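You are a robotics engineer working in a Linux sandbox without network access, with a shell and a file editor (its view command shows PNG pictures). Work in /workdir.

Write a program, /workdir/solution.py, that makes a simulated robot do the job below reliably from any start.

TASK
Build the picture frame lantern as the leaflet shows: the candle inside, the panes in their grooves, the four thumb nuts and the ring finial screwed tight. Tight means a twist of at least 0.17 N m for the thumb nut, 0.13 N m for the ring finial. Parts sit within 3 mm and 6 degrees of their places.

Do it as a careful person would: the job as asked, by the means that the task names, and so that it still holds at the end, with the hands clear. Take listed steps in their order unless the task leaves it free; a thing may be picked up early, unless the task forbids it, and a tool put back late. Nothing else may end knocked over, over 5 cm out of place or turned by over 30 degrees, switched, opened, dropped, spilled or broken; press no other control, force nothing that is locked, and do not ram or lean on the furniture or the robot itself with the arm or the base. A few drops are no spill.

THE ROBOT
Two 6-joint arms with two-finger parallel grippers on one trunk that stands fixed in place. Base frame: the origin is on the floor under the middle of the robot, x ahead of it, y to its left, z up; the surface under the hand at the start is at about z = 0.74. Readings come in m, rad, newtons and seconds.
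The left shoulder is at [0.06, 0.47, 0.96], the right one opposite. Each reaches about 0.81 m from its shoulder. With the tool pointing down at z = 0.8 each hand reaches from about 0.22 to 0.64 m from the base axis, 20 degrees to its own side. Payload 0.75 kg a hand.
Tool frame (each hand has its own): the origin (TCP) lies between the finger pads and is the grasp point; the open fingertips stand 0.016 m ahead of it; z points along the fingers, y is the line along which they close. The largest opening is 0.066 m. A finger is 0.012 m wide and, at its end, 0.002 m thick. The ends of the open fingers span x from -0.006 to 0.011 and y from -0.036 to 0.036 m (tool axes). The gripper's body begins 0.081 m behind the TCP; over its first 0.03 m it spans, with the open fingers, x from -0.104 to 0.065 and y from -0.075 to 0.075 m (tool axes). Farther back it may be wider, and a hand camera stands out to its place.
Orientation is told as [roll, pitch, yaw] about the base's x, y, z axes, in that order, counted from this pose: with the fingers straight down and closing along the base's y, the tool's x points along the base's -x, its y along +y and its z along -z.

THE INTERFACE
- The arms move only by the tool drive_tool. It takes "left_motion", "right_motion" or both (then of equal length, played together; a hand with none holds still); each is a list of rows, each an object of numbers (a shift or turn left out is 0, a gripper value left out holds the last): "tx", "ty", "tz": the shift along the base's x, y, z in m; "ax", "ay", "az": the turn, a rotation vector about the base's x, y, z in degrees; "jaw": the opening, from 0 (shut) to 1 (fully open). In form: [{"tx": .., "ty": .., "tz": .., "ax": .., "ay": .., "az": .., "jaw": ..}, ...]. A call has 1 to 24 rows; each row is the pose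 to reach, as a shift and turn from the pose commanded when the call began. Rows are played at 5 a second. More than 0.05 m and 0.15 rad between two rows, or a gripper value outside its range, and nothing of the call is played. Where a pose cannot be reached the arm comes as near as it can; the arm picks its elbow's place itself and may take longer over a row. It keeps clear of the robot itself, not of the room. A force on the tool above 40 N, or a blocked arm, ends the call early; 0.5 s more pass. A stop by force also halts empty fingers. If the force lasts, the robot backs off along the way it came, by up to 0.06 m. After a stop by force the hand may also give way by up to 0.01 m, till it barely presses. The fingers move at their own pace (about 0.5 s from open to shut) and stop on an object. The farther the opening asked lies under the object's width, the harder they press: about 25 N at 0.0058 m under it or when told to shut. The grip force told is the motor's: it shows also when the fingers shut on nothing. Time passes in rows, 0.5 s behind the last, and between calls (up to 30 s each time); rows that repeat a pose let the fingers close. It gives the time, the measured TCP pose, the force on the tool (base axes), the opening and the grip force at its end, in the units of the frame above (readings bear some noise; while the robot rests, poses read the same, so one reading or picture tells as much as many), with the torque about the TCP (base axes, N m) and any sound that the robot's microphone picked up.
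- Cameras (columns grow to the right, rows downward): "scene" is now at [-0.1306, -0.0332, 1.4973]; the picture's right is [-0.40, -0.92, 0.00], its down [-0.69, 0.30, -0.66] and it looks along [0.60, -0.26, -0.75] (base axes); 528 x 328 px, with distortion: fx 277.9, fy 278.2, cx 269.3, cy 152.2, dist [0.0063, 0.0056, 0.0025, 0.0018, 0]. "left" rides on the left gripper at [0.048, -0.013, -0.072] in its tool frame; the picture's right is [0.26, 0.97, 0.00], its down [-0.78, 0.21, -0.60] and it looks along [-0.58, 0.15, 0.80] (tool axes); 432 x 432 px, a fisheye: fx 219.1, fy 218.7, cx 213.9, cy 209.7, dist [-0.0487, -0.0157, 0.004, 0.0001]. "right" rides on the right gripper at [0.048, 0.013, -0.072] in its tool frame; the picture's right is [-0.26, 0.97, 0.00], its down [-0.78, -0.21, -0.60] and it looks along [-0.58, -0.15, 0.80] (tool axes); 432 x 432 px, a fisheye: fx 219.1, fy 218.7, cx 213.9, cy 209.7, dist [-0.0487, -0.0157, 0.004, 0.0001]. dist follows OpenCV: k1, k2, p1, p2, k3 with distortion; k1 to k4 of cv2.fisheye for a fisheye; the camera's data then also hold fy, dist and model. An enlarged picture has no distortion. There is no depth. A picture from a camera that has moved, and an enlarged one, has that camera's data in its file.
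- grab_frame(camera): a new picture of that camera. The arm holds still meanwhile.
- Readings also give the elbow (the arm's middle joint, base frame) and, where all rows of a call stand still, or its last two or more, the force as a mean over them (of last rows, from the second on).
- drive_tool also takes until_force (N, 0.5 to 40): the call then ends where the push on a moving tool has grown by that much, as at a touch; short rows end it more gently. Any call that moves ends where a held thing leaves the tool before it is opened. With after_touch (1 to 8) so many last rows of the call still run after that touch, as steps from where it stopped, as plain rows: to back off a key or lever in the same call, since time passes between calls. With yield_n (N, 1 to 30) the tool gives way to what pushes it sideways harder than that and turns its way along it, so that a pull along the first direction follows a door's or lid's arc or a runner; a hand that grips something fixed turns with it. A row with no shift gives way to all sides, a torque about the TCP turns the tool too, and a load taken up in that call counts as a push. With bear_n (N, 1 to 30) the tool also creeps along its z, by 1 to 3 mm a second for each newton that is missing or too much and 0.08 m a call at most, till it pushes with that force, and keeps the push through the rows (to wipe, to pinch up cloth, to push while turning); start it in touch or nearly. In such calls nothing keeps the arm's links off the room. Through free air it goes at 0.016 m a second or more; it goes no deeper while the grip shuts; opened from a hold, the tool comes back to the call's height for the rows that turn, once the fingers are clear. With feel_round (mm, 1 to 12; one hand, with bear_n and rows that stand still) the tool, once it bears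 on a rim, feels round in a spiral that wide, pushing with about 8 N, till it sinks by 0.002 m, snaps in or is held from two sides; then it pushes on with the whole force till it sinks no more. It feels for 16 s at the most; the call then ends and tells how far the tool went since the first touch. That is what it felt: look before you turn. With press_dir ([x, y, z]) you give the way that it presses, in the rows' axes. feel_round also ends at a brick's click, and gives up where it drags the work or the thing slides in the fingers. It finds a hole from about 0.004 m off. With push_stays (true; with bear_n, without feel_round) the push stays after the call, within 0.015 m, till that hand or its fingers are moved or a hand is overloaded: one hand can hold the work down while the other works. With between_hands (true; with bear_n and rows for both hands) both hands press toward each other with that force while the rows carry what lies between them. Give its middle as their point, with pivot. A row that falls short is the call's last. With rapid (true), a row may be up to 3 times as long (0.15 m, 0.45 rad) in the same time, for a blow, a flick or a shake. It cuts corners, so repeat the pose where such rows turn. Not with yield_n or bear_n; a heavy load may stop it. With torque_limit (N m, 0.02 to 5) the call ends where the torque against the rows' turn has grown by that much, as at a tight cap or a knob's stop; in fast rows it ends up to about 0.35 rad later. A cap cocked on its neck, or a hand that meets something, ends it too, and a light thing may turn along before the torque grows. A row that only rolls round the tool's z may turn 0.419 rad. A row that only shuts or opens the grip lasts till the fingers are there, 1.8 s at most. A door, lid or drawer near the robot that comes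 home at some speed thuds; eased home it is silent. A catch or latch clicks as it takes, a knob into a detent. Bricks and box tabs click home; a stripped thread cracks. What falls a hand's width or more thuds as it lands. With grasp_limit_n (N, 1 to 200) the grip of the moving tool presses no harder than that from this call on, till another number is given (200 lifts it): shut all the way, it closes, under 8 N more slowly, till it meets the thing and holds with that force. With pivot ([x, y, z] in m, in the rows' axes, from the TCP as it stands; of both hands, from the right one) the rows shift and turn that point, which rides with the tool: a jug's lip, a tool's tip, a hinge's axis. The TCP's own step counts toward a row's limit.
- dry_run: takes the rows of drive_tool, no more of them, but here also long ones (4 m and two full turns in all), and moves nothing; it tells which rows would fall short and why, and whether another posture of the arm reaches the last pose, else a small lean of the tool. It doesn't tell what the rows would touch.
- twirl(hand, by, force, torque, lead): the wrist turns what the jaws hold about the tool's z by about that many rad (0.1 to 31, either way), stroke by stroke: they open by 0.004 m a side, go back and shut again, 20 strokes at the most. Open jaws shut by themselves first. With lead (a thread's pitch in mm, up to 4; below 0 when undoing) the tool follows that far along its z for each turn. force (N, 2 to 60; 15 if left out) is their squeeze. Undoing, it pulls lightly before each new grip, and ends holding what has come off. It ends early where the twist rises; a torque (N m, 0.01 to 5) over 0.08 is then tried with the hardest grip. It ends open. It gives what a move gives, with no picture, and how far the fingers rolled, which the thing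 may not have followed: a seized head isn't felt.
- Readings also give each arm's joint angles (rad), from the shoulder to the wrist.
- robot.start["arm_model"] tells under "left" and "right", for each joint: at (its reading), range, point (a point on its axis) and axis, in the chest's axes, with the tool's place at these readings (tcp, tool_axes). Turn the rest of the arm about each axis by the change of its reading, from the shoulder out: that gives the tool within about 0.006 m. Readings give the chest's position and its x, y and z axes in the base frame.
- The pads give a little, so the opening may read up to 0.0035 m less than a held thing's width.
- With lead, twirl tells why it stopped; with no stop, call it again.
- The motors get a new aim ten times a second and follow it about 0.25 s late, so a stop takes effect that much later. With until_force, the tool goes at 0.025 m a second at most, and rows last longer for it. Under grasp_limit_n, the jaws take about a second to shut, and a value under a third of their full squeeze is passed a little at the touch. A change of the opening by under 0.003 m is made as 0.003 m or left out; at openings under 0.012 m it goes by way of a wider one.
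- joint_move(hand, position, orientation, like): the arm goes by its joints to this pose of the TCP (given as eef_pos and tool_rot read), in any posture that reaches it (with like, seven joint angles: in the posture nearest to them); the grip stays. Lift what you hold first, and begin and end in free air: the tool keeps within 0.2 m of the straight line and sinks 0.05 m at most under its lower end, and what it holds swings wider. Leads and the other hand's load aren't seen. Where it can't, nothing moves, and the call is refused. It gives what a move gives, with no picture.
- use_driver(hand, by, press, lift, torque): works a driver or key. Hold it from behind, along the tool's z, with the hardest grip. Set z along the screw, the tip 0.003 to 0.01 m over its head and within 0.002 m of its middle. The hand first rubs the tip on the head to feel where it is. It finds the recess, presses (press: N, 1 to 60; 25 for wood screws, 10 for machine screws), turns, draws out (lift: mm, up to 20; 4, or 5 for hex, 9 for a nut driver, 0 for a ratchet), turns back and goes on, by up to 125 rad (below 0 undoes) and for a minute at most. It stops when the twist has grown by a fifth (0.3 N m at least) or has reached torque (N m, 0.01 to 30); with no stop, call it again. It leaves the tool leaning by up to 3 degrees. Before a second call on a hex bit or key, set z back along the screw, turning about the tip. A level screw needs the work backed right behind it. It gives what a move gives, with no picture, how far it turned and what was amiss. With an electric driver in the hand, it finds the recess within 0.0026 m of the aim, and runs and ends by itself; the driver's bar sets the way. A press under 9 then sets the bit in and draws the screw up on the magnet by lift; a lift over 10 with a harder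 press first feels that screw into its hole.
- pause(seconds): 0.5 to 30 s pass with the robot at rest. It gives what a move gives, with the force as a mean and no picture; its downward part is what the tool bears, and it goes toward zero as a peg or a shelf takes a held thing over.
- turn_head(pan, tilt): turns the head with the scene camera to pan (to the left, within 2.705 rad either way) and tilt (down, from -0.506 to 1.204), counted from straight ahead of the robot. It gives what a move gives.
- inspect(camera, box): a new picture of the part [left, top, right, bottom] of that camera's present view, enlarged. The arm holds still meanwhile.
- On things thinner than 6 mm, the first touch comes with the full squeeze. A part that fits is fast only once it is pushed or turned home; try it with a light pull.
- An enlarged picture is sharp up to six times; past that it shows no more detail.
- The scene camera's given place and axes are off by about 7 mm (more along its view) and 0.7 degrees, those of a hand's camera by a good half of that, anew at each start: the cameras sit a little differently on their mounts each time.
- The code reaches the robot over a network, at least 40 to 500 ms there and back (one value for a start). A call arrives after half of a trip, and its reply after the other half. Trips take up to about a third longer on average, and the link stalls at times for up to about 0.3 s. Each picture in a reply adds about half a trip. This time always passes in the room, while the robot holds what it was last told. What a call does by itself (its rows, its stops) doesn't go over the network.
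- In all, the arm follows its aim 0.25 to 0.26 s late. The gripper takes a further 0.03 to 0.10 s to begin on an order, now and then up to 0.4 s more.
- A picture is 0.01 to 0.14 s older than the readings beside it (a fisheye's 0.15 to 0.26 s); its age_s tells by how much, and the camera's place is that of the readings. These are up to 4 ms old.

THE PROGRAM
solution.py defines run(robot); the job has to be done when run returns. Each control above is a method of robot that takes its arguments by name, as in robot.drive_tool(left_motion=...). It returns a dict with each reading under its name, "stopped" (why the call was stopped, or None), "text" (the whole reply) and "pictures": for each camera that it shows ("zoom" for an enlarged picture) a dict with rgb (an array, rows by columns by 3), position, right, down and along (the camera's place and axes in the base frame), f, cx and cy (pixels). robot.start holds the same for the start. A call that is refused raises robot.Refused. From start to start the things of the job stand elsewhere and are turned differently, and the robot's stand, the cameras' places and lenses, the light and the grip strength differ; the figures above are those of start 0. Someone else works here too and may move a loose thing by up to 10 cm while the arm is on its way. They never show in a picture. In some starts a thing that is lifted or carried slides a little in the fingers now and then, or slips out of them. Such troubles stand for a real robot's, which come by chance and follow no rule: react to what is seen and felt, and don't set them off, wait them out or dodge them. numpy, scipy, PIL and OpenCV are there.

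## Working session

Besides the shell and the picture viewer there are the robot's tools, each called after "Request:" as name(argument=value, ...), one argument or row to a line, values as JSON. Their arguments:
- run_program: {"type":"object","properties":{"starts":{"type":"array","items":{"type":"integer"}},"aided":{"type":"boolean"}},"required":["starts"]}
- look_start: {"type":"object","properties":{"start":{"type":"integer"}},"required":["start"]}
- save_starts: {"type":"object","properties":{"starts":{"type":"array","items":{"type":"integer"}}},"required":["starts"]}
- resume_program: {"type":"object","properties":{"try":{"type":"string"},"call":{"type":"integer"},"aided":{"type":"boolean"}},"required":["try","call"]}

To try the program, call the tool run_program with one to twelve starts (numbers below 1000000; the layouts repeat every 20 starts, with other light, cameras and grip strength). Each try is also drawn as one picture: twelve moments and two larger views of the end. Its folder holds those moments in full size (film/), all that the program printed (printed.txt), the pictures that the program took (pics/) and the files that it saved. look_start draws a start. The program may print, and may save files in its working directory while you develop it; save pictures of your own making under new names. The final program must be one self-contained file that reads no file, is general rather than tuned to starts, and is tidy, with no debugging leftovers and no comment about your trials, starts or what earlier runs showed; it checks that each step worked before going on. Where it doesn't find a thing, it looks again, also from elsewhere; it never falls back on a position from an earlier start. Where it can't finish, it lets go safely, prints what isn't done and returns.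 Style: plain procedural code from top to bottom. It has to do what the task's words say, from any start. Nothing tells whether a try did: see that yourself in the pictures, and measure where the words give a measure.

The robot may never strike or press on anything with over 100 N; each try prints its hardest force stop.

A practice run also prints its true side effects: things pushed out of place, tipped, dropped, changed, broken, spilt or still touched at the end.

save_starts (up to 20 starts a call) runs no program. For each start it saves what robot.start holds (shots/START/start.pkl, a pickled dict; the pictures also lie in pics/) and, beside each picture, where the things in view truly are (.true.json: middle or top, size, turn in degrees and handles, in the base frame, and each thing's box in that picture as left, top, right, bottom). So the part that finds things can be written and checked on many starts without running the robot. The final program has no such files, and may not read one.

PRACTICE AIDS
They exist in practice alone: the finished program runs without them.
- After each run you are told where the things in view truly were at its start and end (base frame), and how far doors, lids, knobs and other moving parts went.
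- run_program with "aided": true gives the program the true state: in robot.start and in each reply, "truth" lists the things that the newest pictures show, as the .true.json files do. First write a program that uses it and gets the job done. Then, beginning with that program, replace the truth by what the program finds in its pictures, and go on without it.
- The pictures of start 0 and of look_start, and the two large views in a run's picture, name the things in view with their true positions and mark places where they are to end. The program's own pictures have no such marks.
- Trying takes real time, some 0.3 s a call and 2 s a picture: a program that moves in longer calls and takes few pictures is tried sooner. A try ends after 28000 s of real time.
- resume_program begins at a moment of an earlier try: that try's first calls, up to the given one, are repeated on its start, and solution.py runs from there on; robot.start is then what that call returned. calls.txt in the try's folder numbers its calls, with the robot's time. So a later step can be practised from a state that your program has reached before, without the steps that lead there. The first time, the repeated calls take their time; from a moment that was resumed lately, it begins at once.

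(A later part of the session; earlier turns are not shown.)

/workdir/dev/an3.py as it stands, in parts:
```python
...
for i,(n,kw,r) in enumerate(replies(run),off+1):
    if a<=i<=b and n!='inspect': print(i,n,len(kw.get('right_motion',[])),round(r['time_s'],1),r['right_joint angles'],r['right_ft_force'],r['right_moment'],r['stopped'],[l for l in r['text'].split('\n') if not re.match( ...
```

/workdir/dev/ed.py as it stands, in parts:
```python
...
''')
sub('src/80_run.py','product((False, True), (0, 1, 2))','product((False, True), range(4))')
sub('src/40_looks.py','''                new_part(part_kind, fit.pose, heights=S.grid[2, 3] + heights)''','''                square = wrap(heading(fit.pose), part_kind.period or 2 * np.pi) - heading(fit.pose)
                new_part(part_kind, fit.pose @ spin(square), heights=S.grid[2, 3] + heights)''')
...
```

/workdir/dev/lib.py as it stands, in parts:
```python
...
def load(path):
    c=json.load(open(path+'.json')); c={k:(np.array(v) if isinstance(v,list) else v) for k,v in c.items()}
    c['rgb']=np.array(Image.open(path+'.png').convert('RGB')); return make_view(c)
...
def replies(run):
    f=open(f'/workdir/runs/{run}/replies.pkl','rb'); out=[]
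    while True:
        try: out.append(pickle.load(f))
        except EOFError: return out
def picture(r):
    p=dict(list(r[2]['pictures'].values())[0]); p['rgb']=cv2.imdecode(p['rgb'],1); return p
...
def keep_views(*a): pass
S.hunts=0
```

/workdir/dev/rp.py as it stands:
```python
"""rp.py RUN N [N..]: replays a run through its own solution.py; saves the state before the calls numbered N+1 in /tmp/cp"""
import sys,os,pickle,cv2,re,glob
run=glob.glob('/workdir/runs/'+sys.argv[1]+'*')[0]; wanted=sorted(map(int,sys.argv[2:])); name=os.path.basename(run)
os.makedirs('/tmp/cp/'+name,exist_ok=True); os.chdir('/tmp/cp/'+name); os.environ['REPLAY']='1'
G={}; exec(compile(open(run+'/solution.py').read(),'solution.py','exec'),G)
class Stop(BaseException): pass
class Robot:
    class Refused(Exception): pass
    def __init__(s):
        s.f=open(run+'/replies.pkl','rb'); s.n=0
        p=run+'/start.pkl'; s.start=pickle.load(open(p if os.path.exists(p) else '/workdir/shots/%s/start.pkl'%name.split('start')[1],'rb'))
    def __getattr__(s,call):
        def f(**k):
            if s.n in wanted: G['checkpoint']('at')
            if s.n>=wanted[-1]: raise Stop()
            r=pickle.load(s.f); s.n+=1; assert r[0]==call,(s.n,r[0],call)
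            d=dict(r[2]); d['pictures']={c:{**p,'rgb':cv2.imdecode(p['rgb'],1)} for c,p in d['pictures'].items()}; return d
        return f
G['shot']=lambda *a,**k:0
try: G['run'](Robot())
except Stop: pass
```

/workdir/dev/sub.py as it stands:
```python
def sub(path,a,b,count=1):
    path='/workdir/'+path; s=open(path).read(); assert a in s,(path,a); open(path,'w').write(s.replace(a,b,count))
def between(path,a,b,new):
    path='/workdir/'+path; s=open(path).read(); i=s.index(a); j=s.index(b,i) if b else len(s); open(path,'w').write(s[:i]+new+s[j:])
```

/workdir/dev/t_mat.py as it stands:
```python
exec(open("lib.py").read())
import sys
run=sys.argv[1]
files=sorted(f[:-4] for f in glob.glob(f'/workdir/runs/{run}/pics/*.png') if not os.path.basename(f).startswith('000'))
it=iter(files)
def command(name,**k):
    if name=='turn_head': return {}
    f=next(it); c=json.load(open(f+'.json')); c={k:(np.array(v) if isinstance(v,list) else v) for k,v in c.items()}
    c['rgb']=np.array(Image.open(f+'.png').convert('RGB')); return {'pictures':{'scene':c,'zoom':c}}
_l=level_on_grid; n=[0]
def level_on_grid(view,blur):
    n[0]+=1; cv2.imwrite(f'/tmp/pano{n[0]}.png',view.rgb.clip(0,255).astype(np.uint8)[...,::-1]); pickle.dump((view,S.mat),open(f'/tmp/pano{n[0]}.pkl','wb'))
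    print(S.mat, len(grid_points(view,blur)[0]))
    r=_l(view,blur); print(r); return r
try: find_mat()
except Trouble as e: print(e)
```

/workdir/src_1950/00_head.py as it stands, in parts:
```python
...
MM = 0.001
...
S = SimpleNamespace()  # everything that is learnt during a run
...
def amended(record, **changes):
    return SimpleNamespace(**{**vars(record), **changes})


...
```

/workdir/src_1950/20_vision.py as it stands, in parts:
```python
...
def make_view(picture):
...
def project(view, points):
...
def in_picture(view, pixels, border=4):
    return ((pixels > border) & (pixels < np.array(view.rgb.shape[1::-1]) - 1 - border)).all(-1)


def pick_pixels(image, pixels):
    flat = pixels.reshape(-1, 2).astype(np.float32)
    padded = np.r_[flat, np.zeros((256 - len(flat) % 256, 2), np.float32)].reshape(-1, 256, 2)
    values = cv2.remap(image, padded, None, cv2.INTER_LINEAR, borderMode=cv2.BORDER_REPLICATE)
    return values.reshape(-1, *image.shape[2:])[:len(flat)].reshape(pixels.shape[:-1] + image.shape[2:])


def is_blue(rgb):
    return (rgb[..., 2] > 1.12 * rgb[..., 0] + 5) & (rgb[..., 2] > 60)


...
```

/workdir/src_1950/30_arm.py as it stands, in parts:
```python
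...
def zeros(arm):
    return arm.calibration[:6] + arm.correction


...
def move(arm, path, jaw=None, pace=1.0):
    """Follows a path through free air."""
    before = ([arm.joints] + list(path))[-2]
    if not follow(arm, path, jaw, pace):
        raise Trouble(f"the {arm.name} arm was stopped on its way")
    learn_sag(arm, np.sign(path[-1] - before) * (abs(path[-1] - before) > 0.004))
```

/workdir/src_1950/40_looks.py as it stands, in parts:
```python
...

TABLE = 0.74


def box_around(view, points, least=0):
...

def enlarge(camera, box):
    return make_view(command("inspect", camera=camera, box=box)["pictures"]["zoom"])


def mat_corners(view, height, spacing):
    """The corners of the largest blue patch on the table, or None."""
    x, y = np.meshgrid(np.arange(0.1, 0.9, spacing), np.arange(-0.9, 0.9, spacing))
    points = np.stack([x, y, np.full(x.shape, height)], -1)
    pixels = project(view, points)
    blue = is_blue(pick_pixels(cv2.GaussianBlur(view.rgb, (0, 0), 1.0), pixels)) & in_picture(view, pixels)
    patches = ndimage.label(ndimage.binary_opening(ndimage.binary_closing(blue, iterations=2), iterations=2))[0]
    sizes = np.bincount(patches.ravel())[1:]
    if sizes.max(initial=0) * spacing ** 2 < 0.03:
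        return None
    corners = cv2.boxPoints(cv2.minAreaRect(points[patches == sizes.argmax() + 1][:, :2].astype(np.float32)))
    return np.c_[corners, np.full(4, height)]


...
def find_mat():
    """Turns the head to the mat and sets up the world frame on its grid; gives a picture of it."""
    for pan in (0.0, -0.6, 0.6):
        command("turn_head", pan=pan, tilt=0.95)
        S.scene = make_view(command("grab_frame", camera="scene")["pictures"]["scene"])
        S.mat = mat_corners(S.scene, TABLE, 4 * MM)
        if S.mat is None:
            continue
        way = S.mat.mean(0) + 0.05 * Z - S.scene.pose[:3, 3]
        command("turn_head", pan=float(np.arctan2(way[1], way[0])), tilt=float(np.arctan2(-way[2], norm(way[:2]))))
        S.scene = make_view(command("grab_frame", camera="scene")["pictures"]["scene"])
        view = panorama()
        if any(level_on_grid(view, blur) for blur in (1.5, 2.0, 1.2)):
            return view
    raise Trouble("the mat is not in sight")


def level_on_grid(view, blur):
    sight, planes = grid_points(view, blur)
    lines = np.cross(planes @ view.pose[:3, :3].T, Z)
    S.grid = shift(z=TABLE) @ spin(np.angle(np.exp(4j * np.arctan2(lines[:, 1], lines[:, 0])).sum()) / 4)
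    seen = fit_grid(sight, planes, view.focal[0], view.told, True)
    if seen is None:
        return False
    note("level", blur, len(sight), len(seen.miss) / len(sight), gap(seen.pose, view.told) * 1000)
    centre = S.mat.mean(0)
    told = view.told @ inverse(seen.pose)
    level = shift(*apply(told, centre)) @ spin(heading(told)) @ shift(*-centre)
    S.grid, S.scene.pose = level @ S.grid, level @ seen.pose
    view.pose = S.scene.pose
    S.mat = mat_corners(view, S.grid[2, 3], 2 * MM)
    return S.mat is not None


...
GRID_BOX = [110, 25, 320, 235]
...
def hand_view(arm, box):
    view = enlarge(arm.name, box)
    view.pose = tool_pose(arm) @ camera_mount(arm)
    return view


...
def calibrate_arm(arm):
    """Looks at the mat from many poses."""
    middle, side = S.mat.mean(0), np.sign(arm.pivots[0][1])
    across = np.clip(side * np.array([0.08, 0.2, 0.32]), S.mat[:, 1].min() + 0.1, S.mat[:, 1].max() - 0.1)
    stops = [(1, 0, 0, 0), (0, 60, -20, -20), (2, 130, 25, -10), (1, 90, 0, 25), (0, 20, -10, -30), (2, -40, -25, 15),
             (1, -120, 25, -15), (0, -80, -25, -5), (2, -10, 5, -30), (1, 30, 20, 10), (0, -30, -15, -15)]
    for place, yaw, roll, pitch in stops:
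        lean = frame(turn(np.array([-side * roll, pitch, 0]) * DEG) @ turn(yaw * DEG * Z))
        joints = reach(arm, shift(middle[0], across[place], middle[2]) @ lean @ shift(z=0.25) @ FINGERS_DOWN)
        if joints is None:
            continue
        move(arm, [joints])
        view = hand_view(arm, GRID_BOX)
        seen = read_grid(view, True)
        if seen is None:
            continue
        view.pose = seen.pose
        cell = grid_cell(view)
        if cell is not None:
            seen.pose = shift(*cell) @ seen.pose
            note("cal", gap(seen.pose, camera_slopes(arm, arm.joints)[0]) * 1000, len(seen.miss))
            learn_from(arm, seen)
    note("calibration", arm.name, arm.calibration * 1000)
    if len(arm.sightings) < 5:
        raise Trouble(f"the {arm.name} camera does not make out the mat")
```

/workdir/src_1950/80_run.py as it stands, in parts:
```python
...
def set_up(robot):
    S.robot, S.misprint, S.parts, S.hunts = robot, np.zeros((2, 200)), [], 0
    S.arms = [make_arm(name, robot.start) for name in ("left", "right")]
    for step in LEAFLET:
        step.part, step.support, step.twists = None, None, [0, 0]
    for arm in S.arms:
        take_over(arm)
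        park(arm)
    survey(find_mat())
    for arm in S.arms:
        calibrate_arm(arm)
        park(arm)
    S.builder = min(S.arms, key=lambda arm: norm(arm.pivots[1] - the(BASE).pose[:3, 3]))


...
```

```bash
cd /workdir/dev; python3 - <<'EOF'
from sub import *
P='src/40_looks.py'
sub(P,'TABLE = 0.74\n','TABLE = 0.74\nMAT_COLOUR = np.array([0.79, 1.0, 1.12])\n')
between(P,'def enlarge(','    blue = is_blue(pick','''def table_colours(view, height, spacing):
    """Points all over the table and their colours, which are black outside the picture."""
    x, y = np.meshgrid(np.arange(0.1, 0.9, spacing), np.arange(-0.9, 0.9, spacing))
    points = np.stack([x, y, np.full(x.shape, height)], -1)
    pixels = project(view, points)
    return points, pick_pixels(cv2.GaussianBlur(view.rgb, (0, 0), 1.0), pixels) * in_picture(view, pixels)[..., None]


def balance_colours(camera):
    """Takes a whole picture and learns the camera's colour cast from the mat, the bluest part of the table."""
    view = make_view(command("grab_frame", camera=camera)["pictures"][camera])
    rgb = table_colours(view, TABLE, 4 * MM)[1]
    rgb = np.r_[rgb[rgb[..., 1] > 70], [MAT_COLOUR]]
    blueness = rgb[:, 2] / (rgb[:, 0] + 1)
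    mat = np.median(rgb[blueness >= np.percentile(blueness, 88)], 0)
    S.balance[camera] = np.float32(np.clip(MAT_COLOUR * mat[1] / mat, 0.8, 1.25))
    note("balance", camera, S.balance[camera])
    return amended(view, rgb=view.rgb * S.balance[camera])


def enlarge(camera, box):
    view = make_view(command("inspect", camera=camera, box=box)["pictures"]["zoom"])
    return amended(view, rgb=view.rgb * S.balance[camera])


def mat_corners(view, height, spacing):
    """The corners of the largest blue patch on the table, or None."""
    points, rgb = table_colours(view, height, spacing)
''')
between(P,'    blue = is_blue(pick','    sizes = np.bincount','''    patches = ndimage.binary_opening(ndimage.binary_closing(is_blue(rgb), iterations=2), iterations=2)
    patches = ndimage.label(patches)[0]
''')
sub(P,'''S.scene = make_view(command("grab_frame", camera="scene")["pictures"]["scene"])''','S.scene = balance_colours("scene")',2)
sub(P,'''    S.mat = mat_corners(view, S.grid[2, 3], 2 * MM)
    return S.mat is not None
''','''    corners = mat_corners(view, S.grid[2, 3], 2 * MM)
    S.mat = S.mat if corners is None else corners
    return corners is not None
''')
sub(P,'''        move(arm, [joints])
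        view = hand_view(arm, GRID_BOX)
''','''        move(arm, [joints])
        if not arm.sightings:
            balance_colours(arm.name)
        view = hand_view(arm, GRID_BOX)
''')
sub('src/80_run.py','S.robot, S.misprint, S.parts, S.hunts = robot, np.zeros((2, 200)), [], 0','S.robot, S.balance, S.misprint, S.parts, S.hunts = robot, {}, np.zeros((2, 200)), [], 0')
sub('dev/lib.py','S.hunts=0','S.hunts=0\nS.balance={k:np.ones(3,np.float32) for k in ("scene","left","right")}')
EOF
cat > t_col3.py <<'EOF'
exec(open("lib.py").read())
def note(*a): pass
files={}
for f in glob.glob('/workdir/shots/*/start.pkl'): files[int(f.split('/')[3])]=f
for f in glob.glob('/workdir/runs/*/start.pkl'): files.setdefault(int(f.split('start')[1].split('/')[0]),f)
out=[];sz=[]
for n in sorted(files):
    st=pickle.load(open(files[n],'rb'))
    def command(*a,**k): return st
    for cam in ('scene','left','right'):
        v=balance_colours(cam); out.append(S.balance[cam])
        if cam=='scene':
            m=mat_corners(v,TABLE,4*MM); sz.append([*m.min(0)[:2],*m.max(0)[:2]])
            if n in (89,1017,74): print(n,S.balance[cam],sz[-1])
out=np.array(out).reshape(-1,3,3); print(np.percentile(out[:,:,2]/out[:,:,0],[0,5,50,95,100],axis=0).T); print(np.percentile(sz,[0,5,50,95,100],axis=0).T)
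EOF
python3 t_col3.py; python3 t_mat.py 044_start68; grep -n "TROUBLE\|REPLY\|HUNT\|CONFIRM\|PLAN\|RELAY" ../runs/046_start85/log.txt | tail -32 | cut -c1-260
```

```text
74 [1.05 1.   0.96] [np.float64(0.24164579808712006), np.float64(-0.5578700304031372), np.float64(0.5825093984603882), np.float64(0.24661332368850708)]
89 [0.87 1.   1.08] [np.float64(0.24800001084804535), np.float64(-0.5359999537467957), np.float64(0.5879999399185181), np.float64(0.27199995517730713)]
1017 [0.9  1.   1.05] [np.float64(0.23525215685367584), np.float64(-0.5421354174613953), np.float64(0.5841225385665894), np.float64(0.25721031427383423)]
[[0.91 0.97 1.04 1.11 1.24]
 [0.91 0.92 1.01 1.09 1.11]
 [0.85 0.95 1.04 1.1  1.2 ]]
[[ 0.22  0.22  0.24  0.25  0.26]
 [-0.57 -0.56 -0.55 -0.53 -0.53]
 [ 0.54  0.56  0.58  0.6   0.61]
 [ 0.24  0.24  0.26  0.27  0.48]]
balance scene [1.01 1.   1.01]
balance scene [1.01 1.   1.01]
[[ 0.24  0.26  0.74]
 [ 0.24 -0.53  0.74]
 [ 0.57 -0.53  0.74]
 [ 0.57  0.26  0.74]] 11607
level 1.5 11607 0.93 [ 6.97  6.04  5.52 -5.02  1.45 -5.34]
True
208:[276 471s] REPLY drive_tool ["right joints allow a turn about the tool's z of: [2.618, -3.491]", 'stopped in row 5 (right hand): the held thing left the tool; the commanded pose is now the measured one']
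209:[276 471s] TROUBLE the post is not in the hand
234:[303 505s] HUNT post [ 382.97 -314.74  795.9 ] 0.64 0.88 0.78 [ 382.4  -393.11  776.22] [ 0.55  0.84 -0.  ]
239:[317 530s] CONFIRM post [(np.float64(201.6984497782971), np.float64(-0.002077499475742876)), (np.float64(196.49024417177995), np.float64(0.0023083648386395795))] [0.61 0.66 0.73 0.58 0.67] [ 414.38 -344.45   10.04] [ 0.55  0.84 -0.  ]
240:[328 536s] RELAY post right 46.85 askew [  0.   0. 108.] [ 0.5  -0.24  0.78] yaw -165.27 -179.33 lean 35.76 20.0 tilt 89.88 90.0 open 55.98
245:[339 568s] REPLY drive_tool ["right joints allow a turn about the tool's z of: [3.491, -2.443]", 'stopped in row 4 (right hand): the held thing left the tool; the commanded pose is now the measured one']
246:[339 568s] TROUBLE the right arm was stopped on its way
271:[368 611s] HUNT post [ 413.73 -344.58  795.9 ] 0.62 0.89 0.76 [ 455.46 -295.07  775.96] [-0.42 -0.91 -0.  ]
276:[382 636s] CONFIRM post [(np.float64(160.1619830389382), np.float64(0.0013248779597069245)), (np.float64(156.153810612488), np.float64(-0.001417969691005418))] [0.54 0.61 0.66 0.57 0.49] [ 431.24 -347.63   10.07] [-0.42 -0.91  0.  ]
277:[393 640s] RELAY post right 25.8 askew [ 0.  0. 80.] [ 0.41 -0.27  0.78] yaw 64.89 -44.33 lean 20.45 0.0 tilt 89.92 90.0 open 32.38
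282:[402 660s] REPLY drive_tool ["right joints allow a turn about the tool's z of: [3.142, -2.967]", 'stopped in row 5 (right hand): the held thing left the tool; the commanded pose is now the measured one']
283:[402 660s] TROUBLE the right arm was stopped on its way
308:[429 696s] HUNT post [ 430.77 -347.13  795.9 ] 0.62 0.88 0.76 [ 419.32 -408.3   775.49] [0.27 0.96 0.  ]
313:[443 722s] CONFIRM post [(np.float64(147.7722911181729), np.float64(-0.0010378868071815785)), (np.float64(150.6016267955259), np.float64(0.0015372920005764005))] [0.53 0.63 0.64 0.56 0.43] [ 435.61 -352.54   10.17] [-0.28 -0.96  0.  ]
314:[454 726s] RELAY post right 25.85 askew [ 0.  0. 80.] [ 0.41 -0.27  0.78] yaw 73.98 -44.33 lean 20.49 0.0 tilt 89.91 90.0 open 32.38
319:[463 746s] REPLY drive_tool ["right joints allow a turn about the tool's z of: [3.316, -2.793]", 'stopped in row 4 (right hand): the held thing left the tool; the commanded pose is now the measured one']
320:[463 746s] TROUBLE the right arm was stopped on its way
345:[490 783s] HUNT post [ 435.39 -352.22  795.9 ] 0.61 0.85 0.75 [ 431.04 -411.37  775.55] [0.19 0.98 0.01]
350:[504 809s] CONFIRM post [(np.float64(86.95744846588987), np.float64(0.00014282195101244596)), (np.float64(89.14116305035247), np.float64(0.0009661940674475841))] [0.49 0.61 0.54 0.59 0.11] [ 442.62 -354.75   11.25] [-0.19 -0.98  0.  ]
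351:[515 813s] RELAY post right 33.18 askew [  0.   0. 108.] [ 0.41 -0.27  0.78] yaw 40.69 135.67 lean 20.78 0.0 tilt 90.06 90.0 open 50.63
357:[524 833s] REPLY drive_tool ["right joints allow a turn about the tool's z of: [2.618, -3.316]", 'stopped in row 4 (right hand): the held thing left the tool; the commanded pose is now the measured one']
358:[524 833s] TROUBLE the right arm was stopped on its way
383:[551 868s] HUNT post [ 442.77 -354.29  795.9 ] 0.6 0.86 0.74 [ 417.36 -413.44  775.26] [0.29 0.96 0.  ]
388:[565 893s] CONFIRM post [(np.float64(169.50767755036802), np.float64(0.00039277467246895707)), (np.float64(176.20158299829822), np.float64(0.00010170319508445509))] [0.61 0.63 0.65 0.58 0.5 ] [ 434.24 -357.88   10.08] [-0.29 -0.96  0.  ]
389:[576 897s] RELAY post right 25.67 askew [ 0.  0. 62.] [ 0.36 -0.16  0.78] yaw 73.12 -89.33 lean 22.72 10.0 tilt 90.01 90.0 open 32.38
394:[585 916s] REPLY drive_tool ["right joints allow a turn about the tool's z of: [3.142, -2.793]", 'stopped in row 4 (right hand): the held thing left the tool; the commanded pose is now the measured one']
395:[585 916s] TROUBLE the right arm was stopped on its way
420:[612 953s] HUNT post [ 434.28 -357.77  795.9 ] 0.64 0.9 0.78 [ 423.43 -417.15  775.49] [0.27 0.96 0.  ]
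425:[626 978s] CONFIRM post [(np.float64(148.5701035678289), np.float64(-0.0017919175470166402)), (np.float64(154.12258457241077), np.float64(0.002491150625592342))] [0.61 0.61 0.64 0.58 0.4 ] [ 439.55 -361.48   10.15] [-0.28 -0.96  0.  ]
426:[637 982s] RELAY post right 25.85 askew [ 0.  0. 80.] [ 0.41 -0.27  0.78] yaw 73.95 -44.33 lean 20.44 0.0 tilt 89.86 90.0 open 32.38
430:[645 1001s] REPLY drive_tool ["right joints allow a turn about the tool's z of: [3.316, -2.793]", 'stopped in row 4 (right hand): the held thing left the tool; the commanded pose is now the measured one']
431:[645 1001s] TROUBLE the right arm was stopped on its way
```

```bash
cd /workdir; sed -n '200,209p;277,283p;314,320p;389,395p' runs/046_start85/log.txt | cut -c1-230; sed -n '393,403p' runs/046_start85/calls.txt; cat src/50_plan.py | sed -n '1,135p'
```

```text
[269 462s] look [-0.04  0.17  0.31  0.59  0.34 -0.05] 5569 0.11
[271 462s] fit post [0.56 0.77] [-0.11  0.29  0.04  0.04  1.86  0.33]
[272 467s] settle 0 [ 0.31  0.28  0.31  2.32 -1.09 -3.94] [ 0.95 -4.05 -2.35  0.75 -0.05  0.25]
[273 469s] closed post 18.8 33.0
[274 469s] look [-0.07  0.16  0.24  0.02  0.32  0.22] 4624 0.06
[275 469s] fit post [0.58] [ 0.03 -0.21 -0.01  5.84 -3.33 -1.05]
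[275 469s] grip [ -0.73   0.83  -0.54 -10.93  -5.32   3.01]
[275 469s] carry post [ 45.    45.01  45.01  45.02  45.03 103.33 171.79 171.83 171.84 171.83 171.84]
[276 471s] REPLY drive_tool ["right joints allow a turn about the tool's z of: [2.618, -3.491]", 'stopped in row 5 (right hand): the held thing left the tool; the commanded pose is now the measured one']
[276 471s] TROUBLE the post is not in the hand
[393 640s] RELAY post right 25.8 askew [ 0.  0. 80.] [ 0.41 -0.27  0.78] yaw 64.89 -44.33 lean 20.45 0.0 tilt 89.92 90.0 open 32.38
[396 651s] look [-2.37  0.62 -0.65 -1.01 -0.33 -1.72] 4315 0.09
[398 651s] fit post [0.66 0.67] [-0.33  0.43 -0.27 -0.31  2.57 -2.79]
[399 654s] settle 0 [-0.83 -1.29 -0.11 -0.07  0.23 -6.56] [ 0.65 -3.   -0.27  0.03  2.23  2.31]
[400 656s] settle 1 [-0.35 -0.42  0.15  4.61  2.42  0.86] [-1.94 -4.35  0.75  8.5  -0.38 -9.24]
[402 660s] REPLY drive_tool ["right joints allow a turn about the tool's z of: [3.142, -2.967]", 'stopped in row 5 (right hand): the held thing left the tool; the commanded pose is now the measured one']
[402 660s] TROUBLE the right arm was stopped on its way
[454 726s] RELAY post right 25.85 askew [ 0.  0. 80.] [ 0.41 -0.27  0.78] yaw 73.98 -44.33 lean 20.49 0.0 tilt 89.91 90.0 open 32.38
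[457 737s] look [-1.67  0.54 -0.6  -0.98  0.12 -1.43] 4292 0.08
[459 737s] fit post [0.65 0.72] [-0.19  0.31 -0.39  4.23  4.34 -0.52]
[460 740s] settle 0 [-1.37 -1.01 -0.02 -3.59 -0.13  0.29] [  0.59  -3.53   1.83 -13.9   -0.36  13.88]
[461 742s] settle 1 [ 0.13 -0.01  0.21  1.59 -0.6  -0.78] [  0.06  -3.99   1.97 -12.62  -1.1   12.89]
[463 746s] REPLY drive_tool ["right joints allow a turn about the tool's z of: [3.316, -2.793]", 'stopped in row 4 (right hand): the held thing left the tool; the commanded pose is now the measured one']
[463 746s] TROUBLE the right arm was stopped on its way
[576 897s] RELAY post right 25.67 askew [ 0.  0. 62.] [ 0.36 -0.16  0.78] yaw 73.12 -89.33 lean 22.72 10.0 tilt 90.01 90.0 open 32.38
[579 908s] look [-0.87  0.01  0.73 -0.49 -0.64 -1.1 ] 4213 0.07
[581 908s] fit post [0.7  0.59] [ 0.    0.13 -0.56  1.2   2.09 -0.66]
[582 911s] settle 0 [-0.86 -0.76  0.22 -1.5   2.38 -0.7 ] [ 0.31 -3.52 -0.39 -2.9   1.97  5.  ]
[583 913s] settle 1 [-0.51  0.84 -0.14 -2.14  2.95  4.87] [ 1.99 -3.1  -1.01 -0.97  3.41  1.31]
[585 916s] REPLY drive_tool ["right joints allow a turn about the tool's z of: [3.142, -2.793]", 'stopped in row 4 (right hand): the held thing left the tool; the commanded pose is now the measured one']
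[585 916s] TROUBLE the right arm was stopped on its way
393 642.5 s inspect
394 649.7 s drive_tool
395 651.0 s drive_tool
396 651.2 s inspect
397 651.5 s inspect
398 651.7 s inspect
399 654.3 s drive_tool
400 656.2 s drive_tool
401 658.1 s drive_tool
402 660.5 s drive_tool
403 661.3 s joint_move


# ---------------------------------------------------------------- room for the hands

STRETCH = 0.594  # the farthest that the wrist is taken from the shoulder
STEEPEST = 56 * DEG  # the most that a hand leans
TRUNK = 0.175  # how far ahead the robot's own body reaches
GRIPPER_BODY = np.r_[oblong(169, 64, -81, (-19.5, 0)), oblong(54, 150, -111)] * MM
MAT = 6 * MM  # the mat's thickness
SLANT = 0.02  # how far an open hand comes in the plane of its pads


def lowest(form, pose):
    return apply(pose, form.corners)[:, 2].min()


def highest(form, pose):
    return apply(pose, form.corners)[:, 2].max()


def clear_height(held):
    return 0.03 + max((highest(part.kind.form, part.pose) for part in known(held)), default=TABLE + 0.15)


def inside(points, form, pose, margin):
    local = apply(inverse(pose), points)
    near = (abs(local - form.middle) < form.half + margin).all(-1)
    near[near] = np.any([(local[near] @ planes[:, :3].T + planes[:, 3] < margin).all(1) for planes in form.solids], 0)
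    return near


def ground(points):
    """The height of the mat or the table under the points."""
    local, corners = apply(inverse(S.grid), points)[..., :2], apply(inverse(S.grid), S.mat)[:, :2]
    return S.grid[2, 3] - MAT * ((local < corners.min(0) - 2 * MM) | (local > corners.max(0) + 2 * MM)).any(-1)


def chart(parts):
    """Makes a chart, with cells of 1 mm, of how high the parts stand."""
    low, high = S.mat.min(0) - 0.15, S.mat.max(0) + 0.15
    cells = np.stack(np.meshgrid(np.arange(low[0], high[0], MM), np.arange(low[1], high[1], MM), 0, indexing="ij"), -1)
    heights = ground(cells[:, :, 0])
    for part in parts:
        for hull, planes in zip(part.kind.bulk.hulls, part.kind.bulk.solids):
            planes, index = planes @ inverse(part.pose), ((apply(part.pose, hull) - low) / MM).astype(int).clip(0)
            window = tuple(slice(index[:, axis].min(), index[:, axis].max() + 2) for axis in (0, 1))
            outside, upward = cells[window][:, :, 0] @ planes[:, :3].T + planes[:, 3], planes[:, 2] > 1e-6
            top = (-outside[..., upward] / planes[upward, 2]).min(-1)
            covered = (outside + top[..., None] * planes[:, 2] < 0.3 * MM).all(-1)
            heights[window] = np.maximum(heights[window], top * covered)
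    S.chart = SimpleNamespace(low=low, heights=heights.astype(np.float32), grown={})


def clearance(points, form, margin):
    """How far points of a shape are above the chart, grown by margin. The palm also shuns what is behind the mat."""
    if margin not in S.chart.grown:
        width = 2 * int(np.ceil(margin / MM)) + 1
        disc = cv2.getStructuringElement(cv2.MORPH_ELLIPSE, (width, width))
        S.chart.grown[margin] = cv2.dilate(S.chart.heights, disc) + margin
    index = [((points[..., axis] - S.chart.low[axis]) / MM + 0.5).astype(np.int32) for axis in (0, 1)]
    heights = S.chart.grown[margin].ravel()[np.ravel_multi_index(index, S.chart.heights.shape, "clip")]
    if form is PALM:
        heights = np.maximum(heights, TABLE + (points[..., 0] - S.mat[:, 0].max() - 0.02) / 0.15)
    return points[..., 2] - heights


def collides(shapes, part=None):
    """At which of many poses shapes meet what is on the chart or, if one is given, a part."""
    free = np.arange(len(shapes[0][1]))
    for share, (form, poses, margin) in product(range(8), shapes):
        points = placed(skin(form)[share::8], poses[free])
        meets = inside(points, part.kind.bulk, part.pose, margin) if part else clearance(points, form, margin) < 0
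        free = free[~meets.any(1)]
    return ~np.isin(np.arange(len(poses)), free)


def open_hands(tools, openings):
    return hand_shapes(tools, openings, 0.4 * MM)[:2] + [(PALM, tools, 5 * MM)]


def drawn_in(arm, tools):
    """Tool poses, shifted toward the shoulder where the arm could not reach them."""
    wrists = tools[..., :3, 3] - HAND * tools[..., :3, 2] - apply(stand(arm), arm.pivots[1])
    excess = (norm(wrists[..., :2]) - np.sqrt((STRETCH ** 2 - wrists[..., 2] ** 2).clip(0))).clip(0)
    return moved(tools, -excess[..., None] * unit(wrists * [1, 1, 0]))


def lifted(tools, height, slanting):
    """Tool poses raised by height, for the first slanting in the plane of the pads."""
    slant = Z - tools[..., :3, 1] * tools[..., 2, 1:2]
    return moved(tools, (slant / slant[..., 2:] - Z) * min(height, slanting) + height * Z)


def column(arm, tool, rise, spacing=0.015, slanting=0.0):
    """The tool poses on the way up from tool."""
    heights = np.linspace(0, max(rise, 0), int(max(rise, 0) / spacing) + 2)
    return [drawn_in(arm, lifted(tool, height, slanting)) for height in heights]


def leaning(tools):
    return np.arccos(np.clip(-tools[..., 2, 2], -1, 1))


def strain(arm, tools, straight_up):
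    """The cost of tool poses from which the hand has to go straight up so far; inf where that is out of reach."""
    (joints, stretch), (raised, farther) = postures(arm, tools), postures(arm, moved(tools, straight_up * Z))
    stretch, both = np.maximum(stretch, farther), np.array([joints, raised])
    within = ((both > arm.limits[:, 0] + [0, 0.1, 0, 0.35, 0, 0.35])
              & (both < arm.limits[:, 1] - [0, 0.1, 0.3, 0.35, 0.15, 0.35])).all((0, 2))
    within &= (stretch < STRETCH) & (both[..., 4].min(0) > 0.3)
    within &= (placed(GRIPPER_BODY, tools)[..., 0].min(1) > TRUNK) | (tools[:, 2, 3] > 0.9)
    yaw = abs(np.arctan2(-tools[:, 1, 0], -tools[:, 0, 0]))
    awkward = (stretch - 0.565).clip(0) / 0.008 + 2 * (abs(joints[:, 3]) - 1).clip(0)
    return np.where(within, leaning(tools) / (10 * DEG) + 0.3 * yaw + awkward, np.inf)


def has_room(arm, part, poses, grips, openings):
    """Whether the open hand can come down to each of many grips on a part, and lift the part."""
    tools, free = poses @ grips, np.ones(len(poses), bool)
    rises = clear_height(part) - placed(CUBE * part.kind.form.half + part.kind.form.middle, poses)[..., 2].min(1)
    last = np.full((len(poses), 2), np.inf)
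    for height in np.r_[0, 0.01, np.arange(SLANT, 0.2, 0.015)]:
        upward = lifted(tools, height, SLANT)
        steps = drawn_in(arm, upward)
        fresh = free & (height < rises + SLANT) & (norm(steps[:, :2, 3] - last) > 2 * MM)
        free[fresh], last[fresh] = ~collides(open_hands(steps[fresh], openings[fresh])), steps[fresh, :2, 3]
        fresh &= free & (norm(steps[:, :2, 3] - upward[:, :2, 3]) > MM) & (poses[:, 2, 2] > 0.998)
        free[fresh] = ~collides([(part.kind.bulk, steps[fresh] @ inverse(grips[fresh]), 8 * MM)])
    return free


def free_spots(view, part):
    """Places on the mat with room for a part."""
    form, step = part.kind.form, 4 * MM
    x, y = np.meshgrid(*(np.arange(S.mat[:, axis].min() - 0.01, S.mat[:, axis].max() + 0.01, step) for axis in (0, 1)))
```

```bash
cd /workdir; sed -n '135,325p' src/50_plan.py; grep -n "POST" -A8 src/10_shapes.py | head -40; grep -n "^BITE\|^SPARE\|^FINGER " -A2 src/*.py
```

```text
    x, y = np.meshgrid(*(np.arange(S.mat[:, axis].min() - 0.01, S.mat[:, axis].max() + 0.01, step) for axis in (0, 1)))
    points = np.stack([x, y, np.full(x.shape, S.grid[2, 3])], -1)
    edge_slopes(view)
    bare = is_blue(view.plain)
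    if part.kind.rack is None:
        bare |= ndimage.binary_dilation(silhouette(view, form, part.pose), iterations=3)
    bare = ndimage.binary_closing(bare, iterations=2)[nearest_pixels(view, points)]
    room = ndimage.distance_transform_cdt(bare) * step
    return points[::2, ::2][room[::2, ::2] > abs(form.corners[:, :2]).max() + 0.008]


# ---------------------------------------------------------------- planning how a part gets to its place

BITE = 11 * MM  # how far ahead of the TCP the fingertips hold a thing
SPARE = 16 * MM  # how much wider than a part the fingers open


def flipped(form, pose):
    return pose @ shift(*form.middle) @ spin(np.pi, Y) @ shift(*-form.middle)


def alike(part_kind, pose):
    """The poses that cannot be told from a pose."""
    poses = [pose, flipped(part_kind.form, pose)] if part_kind.reversible and tilt(pose) > 2.5 * DEG else [pose]
    angles = np.arange(0, 2 * np.pi - 1e-6, part_kind.period or 15 * DEG)
    return np.array([one @ spin(angle) for one in poses for angle in angles])


def way_to_hold(place, grip, opening, cost, tool=None):
    """grip: the tool's pose in the part's frame; tool: that pose as the hand comes, if the part then swings in line."""
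    return SimpleNamespace(
        place=place, grip=grip, tool=grip if tool is None else tool, swings=tool is not None, cost=place.cost + cost,
        opening=min(opening, OPEN), release=min(opening if tool is None else place.width + 0.01, OPEN))


def pinches(place):
    for lean, shy, spare in product(np.arange(-place.scope, place.scope + 1e-6, 5 * DEG), (0, 3 * MM), (SPARE, 7 * MM)):
        grip = place.pose @ spin(lean, Y) @ shift(z=BITE + shy) @ FINGERS_DOWN
        yield way_to_hold(place, grip, place.width + spare, shy / MM + (SPARE - spare) / (2 * MM))


def skew_pinches(place, yaws):
    """The hand comes askew, to keep clear of something."""
    leans = np.arange(-place.scope, place.scope + 1e-6, 10 * DEG)
    for lean, roll, yaw in product(leans, np.arange(-30, 31, 10) * DEG, yaws):
        pads, skew = place.pose @ spin(lean, Y), spin(roll, X) @ spin(yaw)
        opening = place.width / skew[1, 1] + 0.014 * (np.tan(abs(roll)) + np.tan(abs(yaw))) + 6 * MM
        for shy in (0, 3 * MM) if roll or yaw else ():
            ahead = shift(z=BITE + shy) @ FINGERS_DOWN
            cost = 4 + shy / MM + abs(roll) / (5 * DEG) + abs(yaw) / (10 * DEG)
            yield way_to_hold(place, pads @ ahead, opening, cost, pads @ skew @ ahead)


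def scoops(place):
    """For a pane that lies too flat to be pinched: one finger goes under its edge."""
    for lean, slope, depth in product(np.arange(-30, 31, 15) * DEG, np.arange(10, 51, 10) * DEG, (0.012, 0.007)):
        edge, ahead = place.pose @ shift(z=8 * MM) @ spin(lean, Y), shift(z=0.016 - depth) @ FINGERS_DOWN
        rise, cost = depth * np.tan(slope), 4 + (0.012 - depth) / MM + (slope + abs(lean)) / (8 * DEG)
        for side in (1, -1):
            tool = edge @ spin(side * slope, X) @ shift(y=-side * rise / 2) @ ahead
            yield way_to_hold(place, edge @ ahead, rise + place.width / np.cos(slope) + 7 * MM, cost, tool)


def ways_to_hold(part_kind, askew=False):
    """The ways to hold a part in which the hand comes square to it, or those in which it comes askew."""
    if askew not in part_kind.ways:
        yaws = np.array([0, -20, 20, -40, 40] if part_kind in (POST, CANDLE) else [0]) * DEG
        ways = [way for place in part_kind.holds for way in
                (pinches(place) if not askew else scoops(place) if part_kind is PANE else skew_pinches(place, yaws))]
        hands = open_hands(np.array([way.tool for way in ways]), np.array([way.opening for way in ways]))
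        widths = np.array([way.place.width for way in ways])
        hands += hand_shapes(np.array([way.grip for way in ways]), widths + 3 * MM, 0)[:2]
        hindered = collides(hands, SimpleNamespace(kind=part_kind, pose=np.eye(4)))
        part_kind.ways[askew] = [ways[number] for number in np.flatnonzero(~hindered)]
    return part_kind.ways[askew]


def access(arm, part, poses, ways, straight_up, taking=False, steepest=STEEPEST):
    """For each way to hold a part: the least cost of putting or taking it at any of some poses, and that pose."""
    grips = np.array([way.tool if taking else way.grip for way in ways]).reshape(-1, 4, 4)
    openings = np.array([way.opening if taking else way.release for way in ways])
    costs = np.full((len(poses), len(ways)), np.inf)
    where, how = np.nonzero(-poses[:, 2, :3] @ grips[:, :3, 2].T > np.cos(steepest + 0.02))
    costs[where, how] = strain(arm, poses[where] @ grips[how], straight_up)
    where, how = np.nonzero(costs < np.inf)
    costs[where, how] += np.where(has_room(arm, part, poses[where], grips[how], openings[how]), 0, np.inf)
    return costs.min(0), poses[costs.argmin(0)]


def resting(form, spot, rotation):
    """The pose of a turned shape whose middle is over a spot and whose lowest point is at its height."""
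    middle = apply(rotation, form.middle)
    return shift(*spot - [*middle[:2], lowest(form, rotation)]) @ rotation


def rests(part, spot, holder):
    """How a part can be left at a spot, upright or on its side, and the poses in which the hand may let it go."""
    form, rights = part.kind.form, part.kind.rights * (tilt(part.pose) > 45 * DEG)
    tilts = [spin(side * rights, axis) for side in (1, -1) for axis in (X, Y)] if rights else []
    step = 360 if holder else 90 if part.kind is CROWN else 45
    turns = [spin(yaw) for yaw in np.arange(0, (part.kind.period or DEG) - 1e-6, step * DEG)]
    for lying in part.kind.lies if tilt(part.pose) > 2.5 * DEG else []:
        period = 1 if tilt(lying) > 3 else 180 if part.kind.reversible else 360
        turns += [spin(yaw * DEG) @ lying for yaw in range(0, period, step)]
    for rotation in turns:
        pose = resting(form, spot[:3, 3], frame(spot[:3, :3]) @ rotation)
        poses = list(alike(part.kind, pose))
        if tilt(pose) < DEG:
            poses += [resting(form, spot[:3, 3], lean @ frame(one[:3, :3])) for one in poses for lean in tilts]
        on_mat = ground(apply(pose, form.corners)).min() == S.grid[2, 3]
        if holder or on_mat and not collides([(form, moved(pose[None], 7 * MM * Z), 6 * MM)])[0]:
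            entry = 0.032 if holder else 0.022
            yield SimpleNamespace(pose=pose, puts=np.array(poses), holder=holder, entry=entry, takes=None, routes={})


def lay_bys(part):
    """Where a part may be left for a while, the handiest first: for each place a list of rests."""
    if part.kind is PANE:
        holders = [other for other in known() if other.kind is HOLDER]
        holders.sort(key=lambda holder: norm(holder.pose[:3, 3] - part.pose[:3, 3]))
        return [list(rests(part, holder.pose, holder)) for holder in holders
                if not collides([(PANE.bulk, moved(holder.pose[None], 0.025 * Z), 4 * MM)])[0]]
    spots, chosen = free_spots(S.overview, part), []
    cost = norm(spots - part.pose[:3, 3]) + norm(spots - the(BASE).pose[:3, 3])
    for arm in (min(S.arms, key=lambda arm: norm(arm.pivots[1] - part.pose[:3, 3])), S.builder):
        cost += 6 * (abs(norm(spots[:, :2] - arm.pivots[1][:2]) - 0.43) - 0.09).clip(0)
    for spot in spots[np.argsort(cost)]:
        apart = all(norm(spot - other) > 0.025 + 0.004 * len(chosen) for other in chosen)
        if apart and len(chosen) < 16 and spot[0] > S.mat[:, 0].min() + 0.035:
            chosen.append(spot)
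    return [list(rests(part, shift(*spot) @ spin(heading(S.grid)), None)) for spot in chosen]


def takings(part, pose, askew, straight_up):
    """The ways in which either arm can take a part at pose, each with its arm, cost and source."""
    ways = ways_to_hold(part.kind, askew)
    return [amended(way, cost=way.cost + cost, source=source, arm=arm) for arm in S.arms
            for way, cost, source in zip(ways, *access(arm, part, alike(part.kind, pose), ways, straight_up, True))
            if cost < np.inf]


def best_move(part, ways, costs, targets, rest):
    """Of ways to take a part, with what each costs from there on, the cheapest that does not graze it; or None."""
    for number in np.argsort(costs + [way.cost for way in ways]):
        way = ways[number]
        if costs[number] == np.inf:
            return None
        tools = np.array(column(way.arm, way.source @ way.tool, 0.06, 5 * MM, SLANT))
        if not collides(open_hands(tools, way.opening), SimpleNamespace(kind=part.kind, pose=way.source)).any():
            return amended(way, cost=way.cost + costs[number], target=targets[number], rest=rest)
    return None


def endings(part, step, ways):
    """Of some ways to hold a part, those in which the building arm can put it in its place, each with its target."""
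    ways = [way for way in ways if not step.twist or way.place is part.kind.holds[0]]
    costs, targets = access(S.builder, part, alike(part.kind, step.support.pose @ step.pose), ways, step.entry + 0.012,
                            steepest=0 if step.twist else 30 * DEG)
    return [amended(way, cost=way.cost + cost, target=target)
            for way, cost, target in zip(ways, costs, targets) if cost < np.inf]


def route(part, step, takes, stops, hops):
    """The first move of a route on which a part, taken in one of some ways, gets to its place; or None.

    It rests hops times on the way, at one of the stops, each time nearer to upright.
    """
    if not hops:
        ways = endings(part, step, [way for way in takes if way.arm is S.builder])
        return best_move(part, ways, np.zeros(len(ways)), [way.target for way in ways], None)
    moves = []
    for arm in S.arms:
        ways, found = [way for way in takes if way.arm is arm], 0
        for stop in stops if ways else []:
            for rest in stop:
                later = [other for other in stop if tilt(other.pose) < tilt(rest.pose) - DEG]
                if rest.routes.get(hops, later or hops == 1):
                    costs, targets = access(arm, part, rest.puts, ways, rest.entry)
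                    if costs.min() < np.inf and hops not in rest.routes:
                        rest.takes = rest.takes or takings(part, rest.pose, False, 0.03)
                        rest.routes[hops] = route(part, step, rest.takes, [later], hops - 1)
                if rest.routes.get(hops):
                    costs += rest.routes[hops].cost + 3 * (abs(targets[:, 2, 2] - rest.pose[2, 2]) > 1e-3) + found
                    moves += filter(None, [best_move(part, ways, costs, targets, rest)])
            found += any(move.arm is arm for move in moves)
            if found == (3 if hops == 1 else 1):
                break
    return min(moves, key=lambda move: move.cost, default=None)
188:POST_HOLDS = [hold(0, 0, z, 20, cost=cost) for z, cost in ((62, 0), (80, 2), (95, 3), (108, 5))]
189-CROWN_HOLDS = [hold(x, 49, 6.5, 30, yaw, cost=abs(x) / 6) for x in (0, -22, 22) for yaw in (0, 180)]
190-CANDLE_HOLDS = [hold(0, 0, z, 28, cost=cost) for z, cost in ((40, 0), (51, 3), (25, 3), (10, 4))]
191-FINIAL_HOLDS = [hold(0, 0, 7.5, 18), hold(0, 0, 6, 18, 90, cost=2), hold(0, 0, 29.2, 33, 90, cost=3),
192-                hold(0, 0, 41, 4.8, scope=90, cost=5)]
193-
194-BASE = kind("base", base_shape(), 90)
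195-CROWN = kind("crown plate", crown_shape(), 90, holds=CROWN_HOLDS, rack=BARS, raised=12, reversible=True, rights=10)
196-ROOF = kind("roof", roof_shape(), 90, "dark", holds=[hold(0, 0, 42, 28)], rights=42, lies=[123 * Y])
197:POST = kind("post", post_shape(), 90, "dark", 4, POST_HOLDS, PEG, reversible=True, lies=[90 * Y])
198-PANE = kind("pane", pane_shape(), 180, "brass", 4, PANE_HOLDS, HOLDER, reversible=True, lies=[90 * Y])
199-RING = kind("beaded ring", ring_shape(), 22.5, holds=[hold(0, 0, 6.5, 57), hold(0, 24.2, 6, 9.7, cost=4)],
200-            rack=CROSS, raised=10, reversible=True, rights=20)
201-CANDLE = kind("candle", shape(drum(28, 0, 59) + stroke(59.5 * Z, 65 * Z, 0.5, 0.7)), 0, holds=CANDLE_HOLDS,
202-              rights=10, lies=[90 * Y])
203-HOOD = kind("hood", hood_shape(), 0, holds=[hold(0, 0, 6.5, 46), hold(0, 0, 3, 46, cost=2)],
204-            rights=40, lies=[90 * Y, 180 * Y])
205-CUP = kind("candle cup", shape(drum(36, 0, 26) + circle(31.5, 26)), 0, "brass",
--
210:KINDS = [BASE, CROWN, ROOF, POST, PANE, RING, CANDLE, HOOD, CUP, FINIAL, NUT]
211-PANE.racked, PANE.bulk = pane_shape(False), bars_shape((86.6, 2.8, 108, (0, 0)))
212-
213-FINGER = shape([ConvexHull(np.r_[oblong(9, 2, 16, (0, 1)), oblong(16, 24, -55, (0, 12)), oblong(62, 18, -55, (0, 15))])]
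214-               + slab(44, 20, -81, -55, (0, 16)))
215-PALM = shape(slab(54, 150, -115, -81) + slab(40, 60, -110, -66, (46, 0)) + slab(169, 64, -150, -85, (-19.5, 0))
216-             + slab(80, 80, -260, -115))
src/10_shapes.py:213:FINGER = shape([ConvexHull(np.r_[oblong(9, 2, 16, (0, 1)), oblong(16, 24, -55, (0, 12)), oblong(62, 18, -55, (0, 15))])]
src/10_shapes.py-214-               + slab(44, 20, -81, -55, (0, 16)))
src/10_shapes.py-215-PALM = shape(slab(54, 150, -115, -81) + slab(40, 60, -110, -66, (46, 0)) + slab(169, 64, -150, -85, (-19.5, 0))
--
src/50_plan.py:148:BITE = 11 * MM  # how far ahead of the TCP the fingertips hold a thing
src/50_plan.py:149:SPARE = 16 * MM  # how much wider than a part the fingers open
src/50_plan.py-150-
src/50_plan.py-151-
```

```bash
cd /workdir/dev; cat > t_85.py <<'EOF'
exec(open("lib.py").read())
R=replies('046_start85')
for n in (272,273,274,275,276,337,338,339,400,401,402,461,462,463,523,524,584,585):
    name,k,d=R[n-1]
    if name=='drive_tool': print(n,{a:b for a,b in k.items() if 'motion' not in a},len(k['right_motion']),np.array([r['tz'] for r in k['right_motion']])[[0,-1]]*1000,k['right_motion'][-1].get('jaw'),'w',d['right_grip_width'],'F',d['right_finger_force'],np.array(d['right_ft_force']),d['right_eef_pos'])
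EOF
python3 t_85.py; ls ../runs/046_start85/shots | tail -22 | tr '\n' ' '
```

```text
272 {} 18 [  7.66 -74.38] None w 0.0358 F 0.0 [ 0.5 -0.3  1.5] [0.3681, -0.4169, 0.8189]
273 {'grasp_limit_n': 200} 3 [0. 0.] 0.0 w 0.0188 F 33.0 [ 1.1 -0.4  3.5] [0.368, -0.4173, 0.8187]
276 {} 24 [ 37.6  181.01] None w 0.0 F 25.5 [-2.8 -1.   0.4] [0.3716, -0.3347, 0.8642]
337 {} 6 [17.44  3.86] None w 0.056 F 0.1 [-0.8  0.   2.7] [0.3732, -0.4084, 0.7704]
338 {'grasp_limit_n': 6} 3 [0. 0.] 0.0 w 0.0035 F 6.8 [ 1.8 -6.1 -0.1] [0.3755, -0.4174, 0.7699]
339 {} 5 [ 9.29 16.08] None w 0.0 F 25.9 [-0.5  0.8 -0.5] [0.3745, -0.4126, 0.7833]
400 {} 6 [15.1  -0.09] None w 0.0334 F 0.0 [-1.9 -0.5  2.5] [0.4069, -0.3875, 0.7686]
401 {'grasp_limit_n': 6} 3 [0. 0.] 0.0 w 0.0236 F 6.0 [-1.4 -0.2  2.6] [0.409, -0.3875, 0.7688]
402 {} 5 [12.49 19.62] None w 0.0 F 15.5 [ 1.8  0.3 -0.8] [0.41, -0.3873, 0.7836]
461 {} 6 [15.21  0.  ] None w 0.0334 F 0.2 [-2.1 -0.9  2.1] [0.4141, -0.3955, 0.768]
462 {'grasp_limit_n': 6} 3 [0. 0.] 0.0 w 0.0236 F 6.5 [-1.4 -0.8  2.2] [0.4161, -0.3957, 0.7681]
463 {} 5 [13.14 20.35] None w 0.0028 F 0.1 [ 1.2  1.  -2.1] [0.4174, -0.3959, 0.7835]
523 {'grasp_limit_n': 6} 3 [0. 0.] 0.0 w 0.0347 F 7.2 [-2.  1. 10.] [0.4385, -0.326, 0.768]
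524 {} 8 [16.43 48.09] None w 0.0205 F 0.1 [-0.3 -0.9 -2.9] [0.4385, -0.3271, 0.7876]
584 {'grasp_limit_n': 6} 3 [0. 0.] 0.0 w 0.0233 F 5.3 [-3.5 -1.6  2.2] [0.4223, -0.3744, 0.7687]
585 {} 5 [13.3  20.46] None w 0.0202 F 4.5 [ 0.7 -0.3 -2.6] [0.4233, -0.3747, 0.7824]
0232_post.jpg 0236_post.jpg 0241_post.jpg 0245_post.jpg 0249_post.jpg 0251_seat.jpg 0262_post.jpg 0266_post.jpg 0271_post.jpg 0275_post.jpg 0317_confirm.jpg 0334_post.jpg 0382_confirm.jpg 0398_post.jpg 0443_confirm.jpg 0459_post.jpg 0504_confirm.jpg 0519_post.jpg 0565_confirm.jpg 0581_post.jpg 0626_confirm.jpg 0642_post.jpg 
```

```bash
cd /workdir/runs/046_start85; python3 -c "
import cv2,numpy as np,glob
a=cv2.imread('shots/0398_post.jpg'); b=cv2.imread('shots/0459_post.jpg')
p=sorted(glob.glob('pics/*_zoom.png'),key=lambda f:int(f.split('/')[1].split('_')[0]))
c=cv2.imread('shots/0443_confirm.jpg')[:,:1600]
cv2.imwrite('/tmp/v.png',np.concatenate([np.concatenate([a,b],1),c],0))"
```

```text
(no output)
```

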